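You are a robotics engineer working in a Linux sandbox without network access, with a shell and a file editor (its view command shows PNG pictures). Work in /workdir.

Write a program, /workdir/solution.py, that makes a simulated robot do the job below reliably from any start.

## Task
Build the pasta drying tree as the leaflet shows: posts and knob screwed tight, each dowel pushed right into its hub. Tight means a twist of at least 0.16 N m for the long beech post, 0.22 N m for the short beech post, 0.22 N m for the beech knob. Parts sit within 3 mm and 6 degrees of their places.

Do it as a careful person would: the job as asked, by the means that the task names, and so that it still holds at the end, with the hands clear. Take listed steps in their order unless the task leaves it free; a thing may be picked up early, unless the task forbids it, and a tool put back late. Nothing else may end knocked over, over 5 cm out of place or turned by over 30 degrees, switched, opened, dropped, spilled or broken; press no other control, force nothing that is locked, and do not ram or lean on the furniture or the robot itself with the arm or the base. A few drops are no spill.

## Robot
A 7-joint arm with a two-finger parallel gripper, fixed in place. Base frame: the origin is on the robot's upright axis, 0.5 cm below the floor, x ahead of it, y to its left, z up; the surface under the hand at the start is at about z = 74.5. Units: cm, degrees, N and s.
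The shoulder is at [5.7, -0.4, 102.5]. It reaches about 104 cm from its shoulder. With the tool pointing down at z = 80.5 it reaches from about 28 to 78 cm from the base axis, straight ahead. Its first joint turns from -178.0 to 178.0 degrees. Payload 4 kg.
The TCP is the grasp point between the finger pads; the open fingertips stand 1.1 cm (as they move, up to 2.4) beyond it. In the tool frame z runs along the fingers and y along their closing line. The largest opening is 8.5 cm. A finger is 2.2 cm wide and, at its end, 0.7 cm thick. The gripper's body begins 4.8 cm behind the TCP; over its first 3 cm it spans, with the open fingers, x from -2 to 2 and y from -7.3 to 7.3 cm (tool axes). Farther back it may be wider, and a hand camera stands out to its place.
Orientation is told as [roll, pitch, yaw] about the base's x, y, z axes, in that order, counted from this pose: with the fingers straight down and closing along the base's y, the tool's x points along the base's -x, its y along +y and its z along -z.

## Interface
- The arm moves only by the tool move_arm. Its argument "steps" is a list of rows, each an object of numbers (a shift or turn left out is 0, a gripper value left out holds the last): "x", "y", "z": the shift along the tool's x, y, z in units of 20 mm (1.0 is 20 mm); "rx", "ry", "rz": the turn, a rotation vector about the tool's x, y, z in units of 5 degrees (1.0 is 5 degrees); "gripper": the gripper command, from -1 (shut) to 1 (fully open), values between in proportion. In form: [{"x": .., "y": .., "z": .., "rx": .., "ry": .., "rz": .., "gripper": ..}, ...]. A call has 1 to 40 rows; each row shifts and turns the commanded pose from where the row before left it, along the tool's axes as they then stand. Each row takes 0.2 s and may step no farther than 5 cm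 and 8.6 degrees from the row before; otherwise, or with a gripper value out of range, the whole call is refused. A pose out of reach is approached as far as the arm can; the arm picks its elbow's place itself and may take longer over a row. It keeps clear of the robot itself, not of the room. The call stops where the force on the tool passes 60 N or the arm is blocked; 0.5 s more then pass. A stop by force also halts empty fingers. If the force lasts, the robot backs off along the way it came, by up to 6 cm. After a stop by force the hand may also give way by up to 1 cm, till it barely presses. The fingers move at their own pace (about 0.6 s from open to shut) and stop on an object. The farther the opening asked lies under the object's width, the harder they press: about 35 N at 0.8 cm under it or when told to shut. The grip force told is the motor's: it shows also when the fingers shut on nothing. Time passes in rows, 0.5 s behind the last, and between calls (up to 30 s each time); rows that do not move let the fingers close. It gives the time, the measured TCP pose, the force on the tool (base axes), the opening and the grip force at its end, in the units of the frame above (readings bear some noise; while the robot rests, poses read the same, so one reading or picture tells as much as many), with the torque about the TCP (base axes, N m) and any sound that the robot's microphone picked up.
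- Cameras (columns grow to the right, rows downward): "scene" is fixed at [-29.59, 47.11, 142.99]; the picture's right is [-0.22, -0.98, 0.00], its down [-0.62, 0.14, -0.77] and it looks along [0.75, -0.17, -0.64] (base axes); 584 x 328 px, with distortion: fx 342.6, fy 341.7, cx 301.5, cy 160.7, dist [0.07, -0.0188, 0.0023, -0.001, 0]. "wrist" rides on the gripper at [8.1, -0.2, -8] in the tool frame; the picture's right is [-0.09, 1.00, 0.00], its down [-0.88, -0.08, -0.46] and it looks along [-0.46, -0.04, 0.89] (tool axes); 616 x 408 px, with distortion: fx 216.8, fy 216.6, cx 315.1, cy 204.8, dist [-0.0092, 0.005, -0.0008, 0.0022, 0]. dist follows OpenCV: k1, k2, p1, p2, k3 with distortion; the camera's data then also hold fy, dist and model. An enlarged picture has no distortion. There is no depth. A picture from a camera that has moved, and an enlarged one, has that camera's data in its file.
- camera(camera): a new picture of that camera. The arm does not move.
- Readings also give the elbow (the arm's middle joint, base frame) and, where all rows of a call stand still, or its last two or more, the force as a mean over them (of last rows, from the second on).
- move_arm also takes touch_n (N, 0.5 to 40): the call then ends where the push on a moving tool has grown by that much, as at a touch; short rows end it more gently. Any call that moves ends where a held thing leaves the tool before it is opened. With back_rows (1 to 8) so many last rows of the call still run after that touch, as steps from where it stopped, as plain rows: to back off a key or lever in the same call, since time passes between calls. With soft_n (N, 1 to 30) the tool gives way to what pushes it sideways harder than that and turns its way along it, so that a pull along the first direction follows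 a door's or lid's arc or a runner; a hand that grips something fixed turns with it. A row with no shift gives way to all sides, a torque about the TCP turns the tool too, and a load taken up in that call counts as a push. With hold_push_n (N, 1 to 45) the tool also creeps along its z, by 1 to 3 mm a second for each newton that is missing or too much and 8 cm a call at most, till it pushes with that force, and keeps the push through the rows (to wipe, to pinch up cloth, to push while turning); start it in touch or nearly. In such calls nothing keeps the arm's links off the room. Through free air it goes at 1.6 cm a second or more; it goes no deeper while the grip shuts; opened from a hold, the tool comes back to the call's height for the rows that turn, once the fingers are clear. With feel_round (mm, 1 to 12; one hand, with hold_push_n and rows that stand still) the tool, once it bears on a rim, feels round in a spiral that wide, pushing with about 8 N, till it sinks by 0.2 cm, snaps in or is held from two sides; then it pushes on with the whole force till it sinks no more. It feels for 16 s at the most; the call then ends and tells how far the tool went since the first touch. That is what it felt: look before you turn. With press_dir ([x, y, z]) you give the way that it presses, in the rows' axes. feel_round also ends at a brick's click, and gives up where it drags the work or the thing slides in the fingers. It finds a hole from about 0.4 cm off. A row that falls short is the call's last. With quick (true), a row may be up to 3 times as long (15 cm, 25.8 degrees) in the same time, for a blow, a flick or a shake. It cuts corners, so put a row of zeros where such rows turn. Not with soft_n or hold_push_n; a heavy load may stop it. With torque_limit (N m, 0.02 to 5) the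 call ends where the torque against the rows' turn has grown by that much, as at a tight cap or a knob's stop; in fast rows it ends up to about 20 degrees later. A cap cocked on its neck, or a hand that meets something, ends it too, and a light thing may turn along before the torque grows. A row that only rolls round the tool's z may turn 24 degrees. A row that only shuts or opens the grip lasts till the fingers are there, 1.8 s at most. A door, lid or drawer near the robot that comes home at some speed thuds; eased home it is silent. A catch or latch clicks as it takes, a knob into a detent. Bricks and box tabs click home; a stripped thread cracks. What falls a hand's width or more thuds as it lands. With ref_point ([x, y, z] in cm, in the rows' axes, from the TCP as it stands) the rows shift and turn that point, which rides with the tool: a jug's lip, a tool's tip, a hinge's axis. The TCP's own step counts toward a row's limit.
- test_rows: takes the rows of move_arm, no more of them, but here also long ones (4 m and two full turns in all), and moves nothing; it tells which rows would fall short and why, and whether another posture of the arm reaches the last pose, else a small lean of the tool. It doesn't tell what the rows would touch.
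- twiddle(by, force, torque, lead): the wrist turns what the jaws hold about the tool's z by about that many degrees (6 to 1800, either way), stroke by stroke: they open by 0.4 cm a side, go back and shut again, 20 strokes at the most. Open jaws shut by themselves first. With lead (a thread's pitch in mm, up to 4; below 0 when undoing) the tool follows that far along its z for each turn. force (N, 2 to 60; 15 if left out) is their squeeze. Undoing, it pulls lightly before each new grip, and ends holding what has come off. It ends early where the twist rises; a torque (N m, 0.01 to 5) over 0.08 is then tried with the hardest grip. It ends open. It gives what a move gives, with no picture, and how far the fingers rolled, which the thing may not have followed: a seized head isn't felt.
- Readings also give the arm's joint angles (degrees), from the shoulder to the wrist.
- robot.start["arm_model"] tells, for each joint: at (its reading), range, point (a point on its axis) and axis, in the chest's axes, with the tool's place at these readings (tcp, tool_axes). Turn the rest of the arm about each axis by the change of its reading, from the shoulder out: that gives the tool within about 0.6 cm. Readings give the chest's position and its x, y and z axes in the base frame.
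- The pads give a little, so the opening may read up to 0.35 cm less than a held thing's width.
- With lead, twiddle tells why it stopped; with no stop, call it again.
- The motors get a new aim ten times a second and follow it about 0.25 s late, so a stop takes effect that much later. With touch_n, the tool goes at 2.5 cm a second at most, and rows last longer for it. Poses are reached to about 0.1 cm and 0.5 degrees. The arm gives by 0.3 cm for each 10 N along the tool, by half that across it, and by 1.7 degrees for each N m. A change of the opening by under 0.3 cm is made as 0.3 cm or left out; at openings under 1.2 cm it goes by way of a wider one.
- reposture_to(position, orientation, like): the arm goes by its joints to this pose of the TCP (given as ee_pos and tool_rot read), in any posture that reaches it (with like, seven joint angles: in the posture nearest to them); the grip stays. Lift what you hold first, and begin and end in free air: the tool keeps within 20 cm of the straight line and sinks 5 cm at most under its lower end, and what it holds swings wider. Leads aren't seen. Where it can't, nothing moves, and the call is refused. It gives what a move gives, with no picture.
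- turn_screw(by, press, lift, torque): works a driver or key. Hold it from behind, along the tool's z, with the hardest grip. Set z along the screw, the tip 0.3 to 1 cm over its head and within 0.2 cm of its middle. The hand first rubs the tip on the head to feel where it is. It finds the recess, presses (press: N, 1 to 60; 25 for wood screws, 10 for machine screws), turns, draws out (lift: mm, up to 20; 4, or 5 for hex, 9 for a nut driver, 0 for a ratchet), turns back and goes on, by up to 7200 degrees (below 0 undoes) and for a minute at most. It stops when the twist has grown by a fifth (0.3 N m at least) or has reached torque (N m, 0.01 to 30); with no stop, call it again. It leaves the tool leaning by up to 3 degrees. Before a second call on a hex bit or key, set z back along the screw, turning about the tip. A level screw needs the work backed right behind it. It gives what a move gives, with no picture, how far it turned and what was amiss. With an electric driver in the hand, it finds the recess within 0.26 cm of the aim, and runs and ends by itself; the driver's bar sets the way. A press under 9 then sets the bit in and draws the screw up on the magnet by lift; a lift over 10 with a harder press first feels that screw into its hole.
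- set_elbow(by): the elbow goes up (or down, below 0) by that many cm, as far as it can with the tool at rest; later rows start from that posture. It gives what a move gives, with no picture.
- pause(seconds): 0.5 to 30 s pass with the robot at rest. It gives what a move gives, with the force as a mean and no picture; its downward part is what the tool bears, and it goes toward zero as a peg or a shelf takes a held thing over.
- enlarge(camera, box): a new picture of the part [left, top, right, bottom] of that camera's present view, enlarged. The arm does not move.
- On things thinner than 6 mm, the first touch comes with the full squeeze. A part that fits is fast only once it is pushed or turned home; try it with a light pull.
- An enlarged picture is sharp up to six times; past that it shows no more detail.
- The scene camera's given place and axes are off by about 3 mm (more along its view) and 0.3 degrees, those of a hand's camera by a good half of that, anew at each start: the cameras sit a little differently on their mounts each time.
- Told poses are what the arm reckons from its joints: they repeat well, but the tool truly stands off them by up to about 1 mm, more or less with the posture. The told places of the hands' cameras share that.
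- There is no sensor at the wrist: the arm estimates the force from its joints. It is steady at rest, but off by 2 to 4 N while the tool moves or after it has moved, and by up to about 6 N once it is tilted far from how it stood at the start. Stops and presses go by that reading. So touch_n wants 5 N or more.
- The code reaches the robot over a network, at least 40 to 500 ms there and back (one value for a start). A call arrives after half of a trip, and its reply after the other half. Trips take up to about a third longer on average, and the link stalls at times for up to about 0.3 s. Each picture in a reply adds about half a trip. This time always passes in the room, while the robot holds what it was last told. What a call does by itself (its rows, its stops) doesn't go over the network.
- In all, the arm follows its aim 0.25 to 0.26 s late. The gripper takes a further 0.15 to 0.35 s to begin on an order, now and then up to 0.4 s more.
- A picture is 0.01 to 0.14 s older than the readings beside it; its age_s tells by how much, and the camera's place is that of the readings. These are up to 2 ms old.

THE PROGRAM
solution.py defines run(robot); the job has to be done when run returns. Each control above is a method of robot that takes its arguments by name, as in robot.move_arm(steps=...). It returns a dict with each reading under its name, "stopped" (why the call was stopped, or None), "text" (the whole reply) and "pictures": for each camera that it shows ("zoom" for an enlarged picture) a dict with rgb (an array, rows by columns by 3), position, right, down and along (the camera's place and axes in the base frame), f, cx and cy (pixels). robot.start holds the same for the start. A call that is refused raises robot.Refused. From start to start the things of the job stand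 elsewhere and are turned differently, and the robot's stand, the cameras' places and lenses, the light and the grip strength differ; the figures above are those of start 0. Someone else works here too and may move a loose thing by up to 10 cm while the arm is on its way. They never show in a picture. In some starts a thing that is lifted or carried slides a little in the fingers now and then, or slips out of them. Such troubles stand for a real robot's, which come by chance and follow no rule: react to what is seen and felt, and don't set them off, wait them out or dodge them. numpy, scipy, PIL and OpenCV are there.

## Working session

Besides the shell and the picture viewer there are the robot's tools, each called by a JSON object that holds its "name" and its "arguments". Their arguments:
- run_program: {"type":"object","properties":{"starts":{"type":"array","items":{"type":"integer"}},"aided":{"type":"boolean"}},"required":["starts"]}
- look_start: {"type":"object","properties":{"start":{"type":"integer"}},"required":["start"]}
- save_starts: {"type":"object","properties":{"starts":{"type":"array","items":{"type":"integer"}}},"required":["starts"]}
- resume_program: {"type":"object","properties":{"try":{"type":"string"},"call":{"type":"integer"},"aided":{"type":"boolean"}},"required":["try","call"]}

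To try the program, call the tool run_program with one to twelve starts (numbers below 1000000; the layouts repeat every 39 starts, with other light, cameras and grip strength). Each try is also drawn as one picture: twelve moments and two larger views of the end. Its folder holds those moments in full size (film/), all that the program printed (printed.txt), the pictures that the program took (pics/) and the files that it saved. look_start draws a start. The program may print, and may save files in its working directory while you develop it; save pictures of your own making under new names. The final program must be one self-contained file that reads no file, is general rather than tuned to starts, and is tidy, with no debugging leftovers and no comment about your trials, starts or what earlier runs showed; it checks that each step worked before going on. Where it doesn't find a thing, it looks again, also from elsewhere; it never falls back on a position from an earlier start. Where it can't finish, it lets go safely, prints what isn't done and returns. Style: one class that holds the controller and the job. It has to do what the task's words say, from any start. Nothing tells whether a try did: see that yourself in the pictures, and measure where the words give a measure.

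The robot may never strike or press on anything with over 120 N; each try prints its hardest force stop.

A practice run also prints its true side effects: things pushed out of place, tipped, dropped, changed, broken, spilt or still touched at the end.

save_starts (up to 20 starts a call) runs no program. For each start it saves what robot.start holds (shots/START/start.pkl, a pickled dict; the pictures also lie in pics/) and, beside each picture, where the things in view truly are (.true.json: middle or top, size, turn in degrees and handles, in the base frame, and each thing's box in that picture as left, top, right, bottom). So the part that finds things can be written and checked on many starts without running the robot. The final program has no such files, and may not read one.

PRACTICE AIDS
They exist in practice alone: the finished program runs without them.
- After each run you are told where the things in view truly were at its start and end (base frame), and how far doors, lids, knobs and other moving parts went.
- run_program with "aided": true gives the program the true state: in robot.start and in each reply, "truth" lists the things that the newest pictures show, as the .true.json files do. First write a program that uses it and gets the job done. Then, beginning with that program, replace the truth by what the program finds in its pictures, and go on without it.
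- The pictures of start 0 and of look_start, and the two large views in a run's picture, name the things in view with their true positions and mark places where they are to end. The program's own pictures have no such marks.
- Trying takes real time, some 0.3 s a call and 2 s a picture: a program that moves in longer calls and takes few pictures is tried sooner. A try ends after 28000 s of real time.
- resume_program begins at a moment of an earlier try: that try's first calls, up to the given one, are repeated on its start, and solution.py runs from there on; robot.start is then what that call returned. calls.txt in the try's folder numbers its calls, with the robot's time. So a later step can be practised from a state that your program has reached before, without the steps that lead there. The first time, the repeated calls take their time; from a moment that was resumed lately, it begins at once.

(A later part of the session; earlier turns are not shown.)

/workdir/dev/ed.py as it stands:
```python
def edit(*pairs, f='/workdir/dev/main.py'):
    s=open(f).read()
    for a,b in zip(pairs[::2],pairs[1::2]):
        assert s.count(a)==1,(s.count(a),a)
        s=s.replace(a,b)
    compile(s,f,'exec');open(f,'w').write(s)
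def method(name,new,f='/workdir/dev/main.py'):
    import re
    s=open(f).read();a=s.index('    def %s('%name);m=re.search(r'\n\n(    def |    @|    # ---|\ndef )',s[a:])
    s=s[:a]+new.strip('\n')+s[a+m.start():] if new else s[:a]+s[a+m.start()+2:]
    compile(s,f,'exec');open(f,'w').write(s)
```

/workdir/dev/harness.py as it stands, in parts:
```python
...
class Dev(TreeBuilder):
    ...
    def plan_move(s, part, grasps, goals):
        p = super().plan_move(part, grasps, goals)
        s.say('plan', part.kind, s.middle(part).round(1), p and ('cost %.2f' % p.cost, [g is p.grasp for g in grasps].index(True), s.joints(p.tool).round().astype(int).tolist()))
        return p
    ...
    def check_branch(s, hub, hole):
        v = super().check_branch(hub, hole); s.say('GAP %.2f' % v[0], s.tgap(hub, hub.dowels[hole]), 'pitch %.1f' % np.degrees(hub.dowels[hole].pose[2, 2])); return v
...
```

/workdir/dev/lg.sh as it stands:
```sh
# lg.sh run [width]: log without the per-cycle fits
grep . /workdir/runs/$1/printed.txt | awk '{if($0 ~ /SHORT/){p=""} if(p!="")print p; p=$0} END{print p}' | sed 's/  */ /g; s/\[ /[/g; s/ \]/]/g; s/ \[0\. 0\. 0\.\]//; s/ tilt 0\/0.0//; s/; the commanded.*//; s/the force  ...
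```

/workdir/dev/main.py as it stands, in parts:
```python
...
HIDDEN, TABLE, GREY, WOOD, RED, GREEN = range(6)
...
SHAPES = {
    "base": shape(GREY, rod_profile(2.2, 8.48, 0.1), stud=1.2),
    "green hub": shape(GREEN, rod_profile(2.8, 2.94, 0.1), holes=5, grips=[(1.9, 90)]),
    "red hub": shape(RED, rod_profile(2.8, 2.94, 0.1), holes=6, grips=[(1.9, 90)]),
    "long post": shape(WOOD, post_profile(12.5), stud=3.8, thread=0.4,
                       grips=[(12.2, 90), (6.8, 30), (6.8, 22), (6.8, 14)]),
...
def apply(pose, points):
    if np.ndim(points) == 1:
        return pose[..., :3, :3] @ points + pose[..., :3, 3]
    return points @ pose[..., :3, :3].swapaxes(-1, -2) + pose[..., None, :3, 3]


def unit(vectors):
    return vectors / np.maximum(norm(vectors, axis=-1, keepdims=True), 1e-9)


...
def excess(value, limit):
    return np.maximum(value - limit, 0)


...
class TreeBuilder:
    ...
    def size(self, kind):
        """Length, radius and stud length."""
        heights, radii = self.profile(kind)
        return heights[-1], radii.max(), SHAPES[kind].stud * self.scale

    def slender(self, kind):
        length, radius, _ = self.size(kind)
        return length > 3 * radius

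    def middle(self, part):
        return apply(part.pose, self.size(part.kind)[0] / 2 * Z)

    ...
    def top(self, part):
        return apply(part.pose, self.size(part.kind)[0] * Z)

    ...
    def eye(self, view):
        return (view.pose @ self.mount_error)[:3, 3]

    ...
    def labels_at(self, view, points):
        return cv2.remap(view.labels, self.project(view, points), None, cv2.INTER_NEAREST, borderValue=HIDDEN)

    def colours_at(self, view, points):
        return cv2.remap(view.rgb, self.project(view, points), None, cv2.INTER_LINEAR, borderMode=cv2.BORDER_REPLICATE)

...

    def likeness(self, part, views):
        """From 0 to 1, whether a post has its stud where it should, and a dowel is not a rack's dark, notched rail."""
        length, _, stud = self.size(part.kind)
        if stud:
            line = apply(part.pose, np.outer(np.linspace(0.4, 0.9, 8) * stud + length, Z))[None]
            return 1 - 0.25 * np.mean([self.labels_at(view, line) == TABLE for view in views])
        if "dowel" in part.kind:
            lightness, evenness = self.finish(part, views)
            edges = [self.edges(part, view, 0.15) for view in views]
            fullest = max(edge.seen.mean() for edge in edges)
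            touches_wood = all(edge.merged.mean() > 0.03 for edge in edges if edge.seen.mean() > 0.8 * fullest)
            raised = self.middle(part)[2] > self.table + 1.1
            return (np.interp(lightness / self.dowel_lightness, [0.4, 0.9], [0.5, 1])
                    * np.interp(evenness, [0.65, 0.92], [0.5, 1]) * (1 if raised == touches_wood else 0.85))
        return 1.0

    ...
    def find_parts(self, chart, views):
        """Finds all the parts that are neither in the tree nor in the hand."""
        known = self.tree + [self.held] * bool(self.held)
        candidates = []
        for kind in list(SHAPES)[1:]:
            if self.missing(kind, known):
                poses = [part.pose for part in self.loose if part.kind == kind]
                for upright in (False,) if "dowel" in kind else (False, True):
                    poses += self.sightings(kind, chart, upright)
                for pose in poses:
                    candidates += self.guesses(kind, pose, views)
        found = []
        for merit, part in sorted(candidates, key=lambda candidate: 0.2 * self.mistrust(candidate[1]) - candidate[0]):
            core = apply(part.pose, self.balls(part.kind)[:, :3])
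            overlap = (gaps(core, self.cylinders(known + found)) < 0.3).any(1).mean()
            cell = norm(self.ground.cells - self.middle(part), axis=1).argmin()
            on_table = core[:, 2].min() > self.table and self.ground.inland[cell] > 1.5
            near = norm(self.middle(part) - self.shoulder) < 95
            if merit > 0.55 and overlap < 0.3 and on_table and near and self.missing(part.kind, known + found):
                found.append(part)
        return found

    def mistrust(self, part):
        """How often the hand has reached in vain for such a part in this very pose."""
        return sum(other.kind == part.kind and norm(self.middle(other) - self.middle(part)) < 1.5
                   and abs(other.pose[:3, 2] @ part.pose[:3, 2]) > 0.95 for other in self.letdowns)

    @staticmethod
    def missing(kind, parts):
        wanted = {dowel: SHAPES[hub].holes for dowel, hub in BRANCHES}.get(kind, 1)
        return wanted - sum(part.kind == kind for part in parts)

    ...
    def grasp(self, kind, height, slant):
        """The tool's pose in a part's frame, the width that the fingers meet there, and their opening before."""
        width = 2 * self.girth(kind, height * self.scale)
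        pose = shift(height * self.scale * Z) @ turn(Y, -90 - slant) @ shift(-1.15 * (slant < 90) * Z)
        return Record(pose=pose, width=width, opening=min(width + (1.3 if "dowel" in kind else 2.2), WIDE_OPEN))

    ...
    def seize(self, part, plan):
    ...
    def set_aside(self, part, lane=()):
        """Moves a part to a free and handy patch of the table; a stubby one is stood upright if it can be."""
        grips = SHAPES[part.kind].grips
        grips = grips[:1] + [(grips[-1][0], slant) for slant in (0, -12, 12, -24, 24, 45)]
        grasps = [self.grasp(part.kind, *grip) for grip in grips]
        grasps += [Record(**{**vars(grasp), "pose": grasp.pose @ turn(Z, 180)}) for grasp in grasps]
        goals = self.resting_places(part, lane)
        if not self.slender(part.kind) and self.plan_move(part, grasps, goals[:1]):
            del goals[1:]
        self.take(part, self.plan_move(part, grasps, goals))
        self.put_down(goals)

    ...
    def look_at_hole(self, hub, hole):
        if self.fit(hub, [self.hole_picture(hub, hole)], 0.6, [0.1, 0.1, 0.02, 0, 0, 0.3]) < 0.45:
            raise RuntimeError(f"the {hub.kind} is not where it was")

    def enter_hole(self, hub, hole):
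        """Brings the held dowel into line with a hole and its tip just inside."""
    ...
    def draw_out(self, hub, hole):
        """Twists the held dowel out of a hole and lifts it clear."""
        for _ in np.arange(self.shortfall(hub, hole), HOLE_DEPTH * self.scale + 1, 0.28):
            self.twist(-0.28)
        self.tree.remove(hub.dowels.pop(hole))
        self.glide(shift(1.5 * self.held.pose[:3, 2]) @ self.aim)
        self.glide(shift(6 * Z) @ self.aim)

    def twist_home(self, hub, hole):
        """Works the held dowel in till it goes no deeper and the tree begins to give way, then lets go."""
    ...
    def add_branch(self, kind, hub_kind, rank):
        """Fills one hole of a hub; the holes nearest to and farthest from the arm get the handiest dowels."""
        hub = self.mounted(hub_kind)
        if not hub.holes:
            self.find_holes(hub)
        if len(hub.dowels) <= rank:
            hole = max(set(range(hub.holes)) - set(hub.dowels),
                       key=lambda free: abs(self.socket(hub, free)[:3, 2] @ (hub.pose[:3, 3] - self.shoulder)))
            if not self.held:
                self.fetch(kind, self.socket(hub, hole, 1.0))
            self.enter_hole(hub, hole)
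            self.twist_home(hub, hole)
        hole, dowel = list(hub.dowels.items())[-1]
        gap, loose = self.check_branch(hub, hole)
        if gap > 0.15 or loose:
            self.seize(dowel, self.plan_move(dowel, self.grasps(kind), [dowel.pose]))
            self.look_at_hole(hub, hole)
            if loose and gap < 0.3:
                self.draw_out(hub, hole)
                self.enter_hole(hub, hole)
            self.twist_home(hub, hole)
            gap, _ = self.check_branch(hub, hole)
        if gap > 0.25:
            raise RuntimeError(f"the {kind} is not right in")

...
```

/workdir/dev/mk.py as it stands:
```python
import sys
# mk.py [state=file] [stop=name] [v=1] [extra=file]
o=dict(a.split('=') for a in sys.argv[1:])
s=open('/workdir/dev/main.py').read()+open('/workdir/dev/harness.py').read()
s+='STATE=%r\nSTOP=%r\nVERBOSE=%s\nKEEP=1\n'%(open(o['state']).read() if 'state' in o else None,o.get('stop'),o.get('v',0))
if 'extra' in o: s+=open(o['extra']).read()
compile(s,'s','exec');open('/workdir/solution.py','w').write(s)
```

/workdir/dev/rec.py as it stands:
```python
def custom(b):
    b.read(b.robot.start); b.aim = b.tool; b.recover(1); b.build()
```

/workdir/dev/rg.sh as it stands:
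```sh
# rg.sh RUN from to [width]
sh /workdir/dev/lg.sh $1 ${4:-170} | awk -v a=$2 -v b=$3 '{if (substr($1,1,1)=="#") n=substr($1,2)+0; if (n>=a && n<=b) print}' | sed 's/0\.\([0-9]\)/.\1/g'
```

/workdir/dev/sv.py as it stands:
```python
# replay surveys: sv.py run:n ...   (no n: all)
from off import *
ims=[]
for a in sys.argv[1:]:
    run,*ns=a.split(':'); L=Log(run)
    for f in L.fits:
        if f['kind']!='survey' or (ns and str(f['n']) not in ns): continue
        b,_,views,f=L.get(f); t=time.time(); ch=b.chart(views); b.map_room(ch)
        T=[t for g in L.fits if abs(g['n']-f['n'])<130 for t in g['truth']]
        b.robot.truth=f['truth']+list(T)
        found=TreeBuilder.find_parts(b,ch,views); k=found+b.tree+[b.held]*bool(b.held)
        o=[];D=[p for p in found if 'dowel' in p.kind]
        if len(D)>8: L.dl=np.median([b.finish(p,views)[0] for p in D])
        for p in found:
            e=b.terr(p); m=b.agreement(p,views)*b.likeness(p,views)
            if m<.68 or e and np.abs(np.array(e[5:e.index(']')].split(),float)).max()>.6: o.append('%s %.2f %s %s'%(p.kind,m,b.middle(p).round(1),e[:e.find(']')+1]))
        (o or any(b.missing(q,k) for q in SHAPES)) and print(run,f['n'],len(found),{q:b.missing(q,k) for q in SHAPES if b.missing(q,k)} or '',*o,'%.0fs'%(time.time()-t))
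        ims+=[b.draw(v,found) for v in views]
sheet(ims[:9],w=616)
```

View /workdir/view/a.png

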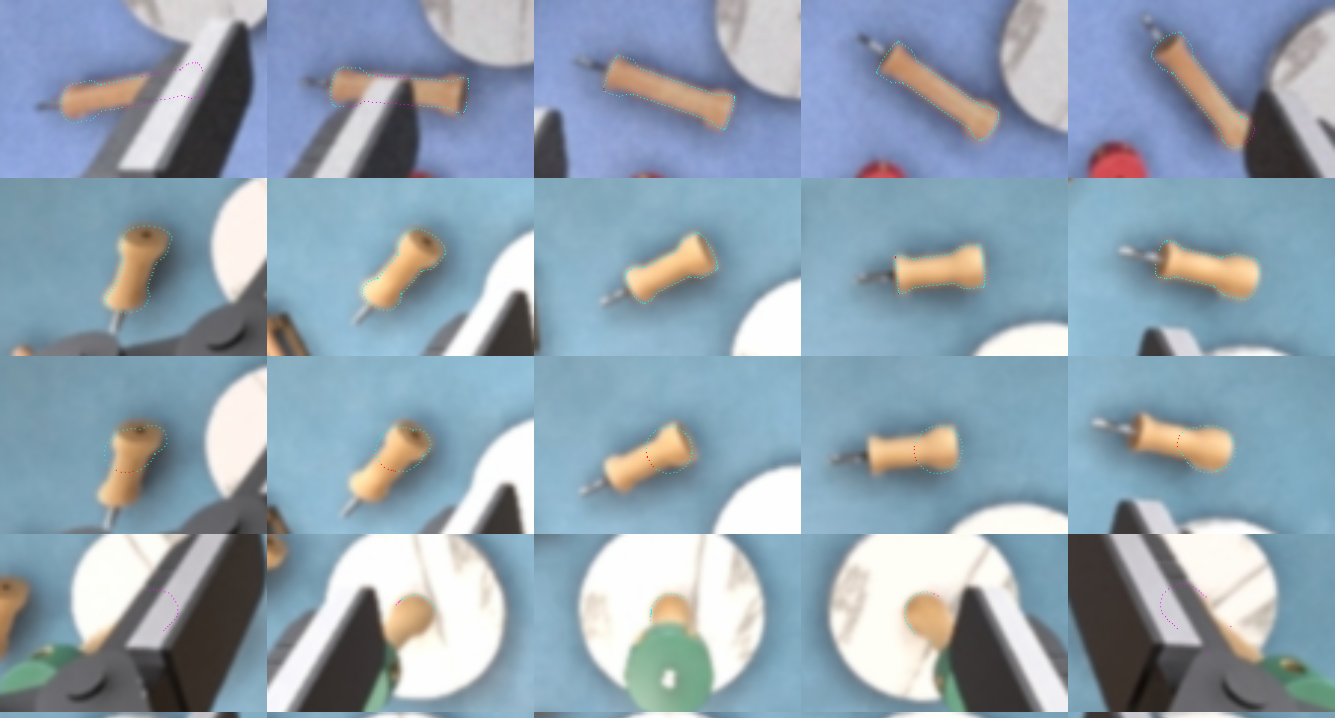

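```bash
cd /workdir/dev && cat > /tmp/e2.py <<'E'
import sys; sys.path.insert(0,'/workdir/dev')
from ed import *
edit(
'''        length, _, stud = self.size(part.kind)
        if stud:
            line = apply(part.pose, np.outer(np.linspace(0.4, 0.9, 8) * stud + length, Z))[None]
            return 1 - 0.25 * np.mean([self.labels_at(view, line) == TABLE for view in views])
''','''        if SHAPES[part.kind].stud:
            return np.interp(np.mean([self.stud_contrast(part, view) for view in views]), [0.03, 0.1], [0.75, 1])
''',
'''    def likeness(self, part, views):
''','''    def stud_contrast(self, post, view):
        """How much the line where a post's stud should be stands out from what lies to both sides of it."""
        line = self.top(post) + np.outer(np.linspace(0.3, 0.9, 10) * self.size(post.kind)[2], post.pose[:3, 2])
        aside = unit(np.cross(post.pose[:3, 2], line - self.eye(view)))
        stud, *sides = self.colours_at(view, np.array([line, line + aside, line - aside]))
        return np.median((norm(stud - sides, axis=2) / (norm(sides, axis=2) + 30)).min(0))

    def likeness(self, part, views):
''',
)
method('mistrust','''
    def mistrust(self, part):
        """How often the hand has reached in vain for such a part in this very pose."""
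        cosines = np.array([other.pose[:3, 2] @ part.pose[:3, 2] for other in self.letdowns
                            if other.kind == part.kind and norm(self.middle(other) - self.middle(part)) < 1.5])
        return np.sum((cosines if SHAPES[part.kind].thread else np.abs(cosines)) > 0.95)
''')
E
python /tmp/e2.py; python t18.py "long post" 037_start19:33; python t18.py "short post" 037_start20:36:103:116 | cut -c1-260;  python t18.py "green hub" 037_start21 | cut -c1-200
```

```text
037_start19 33 long post | 0.98 l1.00 [45.7 17.6] h87 z-0.0 | 0.68 l0.78 [45.7 17.6] h-93 z-0.0 | 0.61 l0.78 [45.7 17.6] h-93 z-0.0 | 0.56 l1.00 [ 47.5 -18.2] h-149 z-0.0
037_start20 36 short post | 0.96 l1.00 [60.3  7.6] h112 z-0.0 | 0.68 l1.00 [ 52.1 -20.3] h-11 z-0.0 | 0.66 l1.00 [59.5  9.4] h0 z1.0 | 0.64 l1.00 [ 49.9 -19.7] h0 z1.0
037_start20 103 short post | 0.95 l1.00 [60.3  7.6] h112 z-0.0 | 0.70 l0.99 [50. -5.] h0 z1.0 | 0.68 l0.75 [50.3 -5.1] h0 z1.0 | 0.63 l0.75 [60.3  7.6] h-70 z-0.0
037_start20 116 short post | 0.97 l1.00 [60.4  7.6] h111 z-0.0 | 0.72 l0.78 [50.3 -5.1] h0 z1.0 | 0.67 l1.00 [61.1  5.7] h0 z1.0 | 0.65 l0.75 [60.4  7.6] h-65 z-0.0
037_start21 33 green hub | 0.99 l1.00 [ 48.7 -17.4] h0 z1.0 | 0.67 l1.00 [ 48.9 -17.4] h82 z-0.0 | 0.60 l1.00 [ 48.6 -17.5] h79 z0.1 | 0.15 l1.00 [87.7 68.1] h101 z-0.0
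037_start21 100 green hub | 0.84 l1.00 [ 21.2 -16.8] h0 z1.0 | 0.71 l1.00 [ 21.5 -16.8] h13 z0.3 | 0.67 l1.00 [ 22.4 -16.7] h18 z-0.0
037_start21 113 green hub | 0.91 l1.00 [ 21.2 -16.8] h0 z1.0 | 0.69 l1.00 [ 21.6 -16.8] h16 z0.1 | 0.66 l1.00 [ 22.4 -16.7] h20 z-0.0
037_start21 126 green hub | 0.93 l1.00 [ 21.1 -16.7] h0 z1.0 | 0.72 l1.00 [ 21.4 -16.8] h-1 z0.4 | 0.61 l1.00 [ 22.3 -16.8] h2 z-0.0
037_start21 139 green hub | 0.84 l1.00 [ 21.2 -16.8] h0 z1.0 | 0.74 l1.00 [ 21.4 -16.8] h1 z0.2 | 0.67 l1.00 [ 22.4 -16.9] h3 z-0.0
037_start21 152 green hub | 0.93 l1.00 [ 21.2 -16.8] h0 z1.0 | 0.70 l1.00 [ 21.6 -16.8] h16 z0.1 | 0.65 l1.00 [ 22.4 -16.7] h22 z-0.0
```

View /workdir/view/a.png

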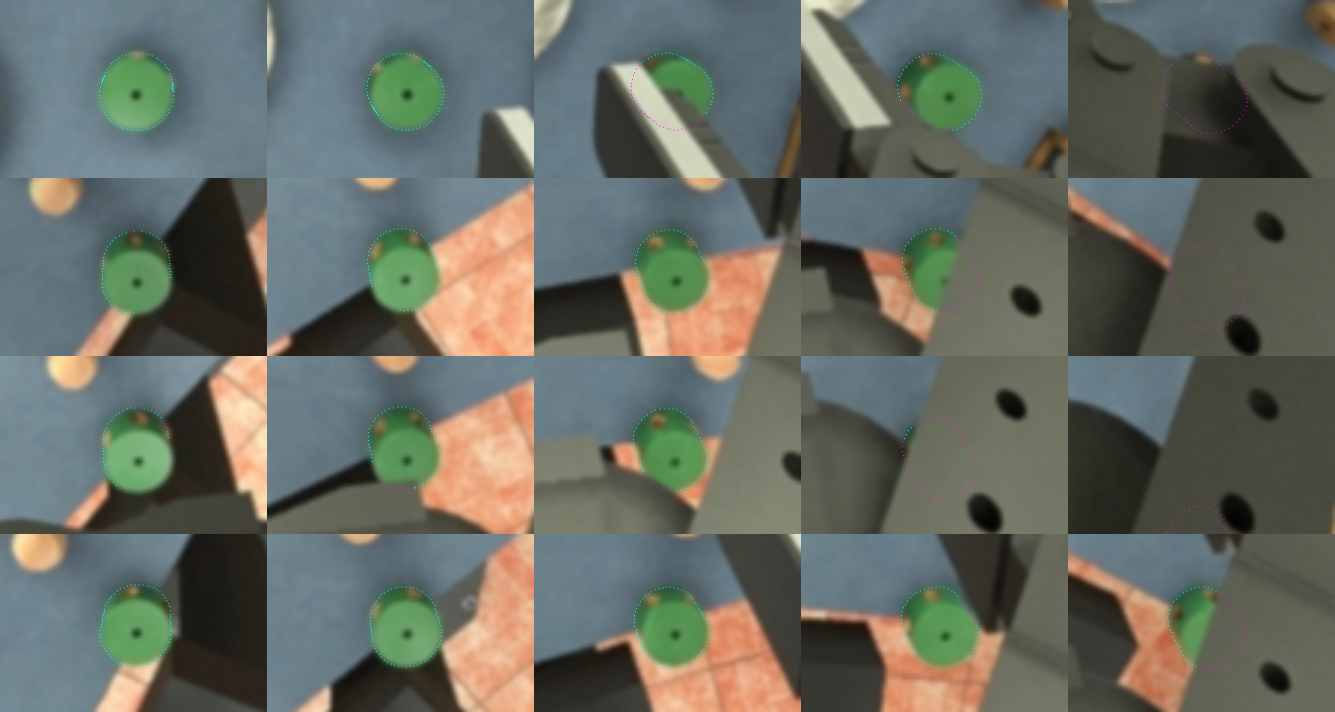

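```bash
cd /workdir && cat > /tmp/e3.py <<'E'
import sys; sys.path.insert(0,'/workdir/dev')
from ed import *
edit(
'''            on_table = core[:, 2].min() > self.table and self.ground.inland[cell] > 1.5
            near = norm(self.middle(part) - self.shoulder) < 95
            if merit > 0.55 and overlap < 0.3 and on_table and near and self.missing(part.kind, known + found):
''','''            merit -= 0.05 * excess(1.5, self.ground.inland[cell])
            plausible = core[:, 2].min() > self.table and norm(self.middle(part) - self.shoulder) < 95
            if merit > 0.55 and overlap < 0.3 and plausible and self.missing(part.kind, known + found):
''',
'''        grips = grips[:1] + [(grips[-1][0], slant) for slant in (0, -12, 12, -24, 24, 45)]
        grasps = [self.grasp(part.kind, *grip) for grip in grips]
''','''        slants = (0, -12, 12, -24, 24) if self.slender(part.kind) else (68, 45, 24, 0, -24)
        grasps = [self.grasp(part.kind, *grip) for grip in grips[:1] + [(grips[-1][0], slant) for slant in slants]]
''',
'''        if gap > 0.15 or loose:
            self.seize(dowel, self.plan_move(dowel, self.grasps(kind), [dowel.pose]))
            self.look_at_hole(hub, hole)
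            if loose and gap < 0.3:
                self.draw_out(hub, hole)
                self.enter_hole(hub, hole)
            self.twist_home(hub, hole)
            gap, _ = self.check_branch(hub, hole)
''','''        for tolerance in (0.15, 0.25):
            if gap > tolerance or loose:
                self.seize(dowel, self.plan_move(dowel, self.grasps(kind), [dowel.pose]))
                self.look_at_hole(hub, hole)
                if loose and gap < 0.3:
                    self.draw_out(hub, hole)
                    self.enter_hole(hub, hole)
                self.twist_home(hub, hole)
                gap, loose = self.check_branch(hub, hole)
''')
E
python /tmp/e3.py; python dev/mk.py state=$(ls runs/037_start21/state_stack_longpost_*.b64) stop=stack_greenhub extra=dev/rec.py
```

```text
(no output)
```

{"name": "resume_program", "arguments": {"try": "037_start21", "call": 87, "aided": true}}

```text
start 21: the program ran to its end; ended at 380 s after 49 calls; force stops 0; side effects: none; picture: runs/038_start21/film.png
truly, at the start (base frame, cm): marble base middle [57.4, 0.2, 75.4], turned -110.0 degrees; green hub middle [48.7, -17.4, 75.1], turned 113.0 degrees; short dowel middle [50.5, 37.0, 75.7], turned -102.0 degrees; short dowel middle [49.8, 33.9, 75.7], turned -102.0 degrees; short dowel middle [49.2, 31.1, 75.7], turned -102.0 degrees; short dowel middle [48.5, 27.7, 75.7], turned -102.0 degrees; short dowel middle [47.8, 24.7, 75.7], turned -102.0 degrees; red hub middle [35.0, 5.2, 75.1], turned -100.0 degrees; long dowel middle [43.0, -30.4, 75.7], turned -100.0 degrees; long dowel middle [42.5, -33.5, 75.7], turned -100.0 degrees; long dowel middle [41.9, -36.7, 75.7], turned -100.0 degrees; long dowel middle [41.4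, -39.6, 75.7], turned -100.0 degrees; long dowel middle [40.8, -42.9, 75.7], turned -100.0 degrees; long dowel middle [40.3, -45.8, 75.7], turned -100.0 degrees; long beech post middle [58.7, 18.8, 75.5], turned 67.0 degrees; short beech post middle [64.4, -24.9, 75.5], turned -32.0 degrees
truly, at the end (base frame, cm): marble base middle [53.1, -0.5, 75.4], turned -117.0 degrees; green hub middle [53.1, -0.5, 89.7], turned 91.0 degrees; short dowel middle [50.5, 37.0, 75.7], turned -102.0 degrees; short dowel middle [49.8, 33.9, 75.7], turned -102.0 degrees; short dowel middle [49.2, 31.1, 75.7], turned -102.0 degrees; short dowel middle [48.5, 27.7, 75.7], turned -102.0 degrees; short dowel middle [47.8, 24.7, 75.7], turned -102.0 degrees; red hub middle [35.0, 5.2, 75.1], turned -100.0 degrees; long dowel middle [43.0, -30.4, 75.7], turned -100.0 degrees; long dowel middle [42.5, -33.5, 75.7], turned -100.0 degrees; long dowel middle [41.9, -36.7, 75.7], turned -100.0 degrees; long dowel middle [41.4, -39.6, 75.7], turned -100.0 degrees; long dowel middle [40.8, -42.9, 75.7], turned -100.0 degrees; long dowel middle [40.3, -45.8, 75.7], turned -100.0 degrees; long beech post middle [53.1, -0.5, 84.0], turned -152.0 degrees; short beech post middle [64.4, -24.9, 75.5], turned -32.0 degrees
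```

```bash
cd /workdir && sh dev/rg.sh 038_start21 0 900 150 | awk '!/fit / || !seen[$1]++'; cd dev; timeout 560 python sv.py $(cd ../runs; ls -d 037_* ) 2>&1 | cut -c1-250
```

```text
 #91 t294 fit base .62 d [.06 .16 0.] ERR [-.04 .01 .04] S .984/.988
 #91 t294 survey 15 missing {}
== stack_greenhub call 91 t 294 real 23
 #91 t294 plan green hub [21.1 -16.8 75.1] None
 #91 t294 plan green hub [21.1 -16.8 75.1] ('cost .90', 1, [-69, 36, 0, 134, -30, 30, 167])
 #91 t294 plan green hub [21.1 -16.8 75.1] ('cost .90', 1, [-69, 36, 0, 134, -30, 30, 167])
 #93 t312 fit green hub .97 d [-.03 -0. .07] ERR [-.09 -.05 .12]
 #95 t315 trim off [-.08 -.06 .01] [.1 .4 -.2]
 #97 t319 fit green hub .98 d [-0. .03 -.02] ERR [-.09 -.02 .1]
 #99 t322 took green hub 5.81 5.79 37.8
 #102 t335 move_arm [26.45 -34.78 76.85] F [4. -1. 1.] q [-8 50 51 121 -38 24 -49] ["stopped in row 13: touch
 #104 t339 plan green hub [26. -35.1 75.1] ('cost .10', 0, [-60, 39, 0, 115, 0, 26, 0])
 #108 t346 fit green hub .97 d [.09 -.01 .07] ERR [-0. .05 .12]
 #112 t353 fit green hub .95 d [.04 -.02 -.01] ERR [.03 .03 .11]
 #114 t357 took green hub 5.81 5.79 37.8
 #116 t360 fit long post .99 d [-.05 -.04 -.01] ERR [-.12 -.02 -.06]
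 #119 t364 fit green hub .84 d [-.02 -.02 .02] [.1 -.1 -0.] ERR [-.01 .05 .09] tilt 1/.1
 #122 t374 move_arm [53.05 -.52 9.5] F [5. -1. 1.] q [-14 32 -21 93 13 57 -11] ["stopped in row 31: touch
 #122 t374 SET green hub [.07 .01 .15] F [4.6, -1.2, 1.3]
 #127 t380 fit green hub .95 d [.07 .04 .13] ERR [-.05 .02 .03]
END calls 127 t 380 real 88 mount [.11 -.1 -.12] [.04 .04 0.] [-.01 -.13]
037_start17 33 16  short dowel 0.74 [27.5 71.2 74.3] ERR [ 0.01  0.36 -0.89] 13s
037_start17 294 9  long dowel 0.68 [67.6 17.3 75.2] ERR [-0.04 -0.08  0.04] 9s
```

```bash
cd /workdir && cp dev/main.py dev/main_039.py; python dev/mk.py
```

```text
(no output)
```

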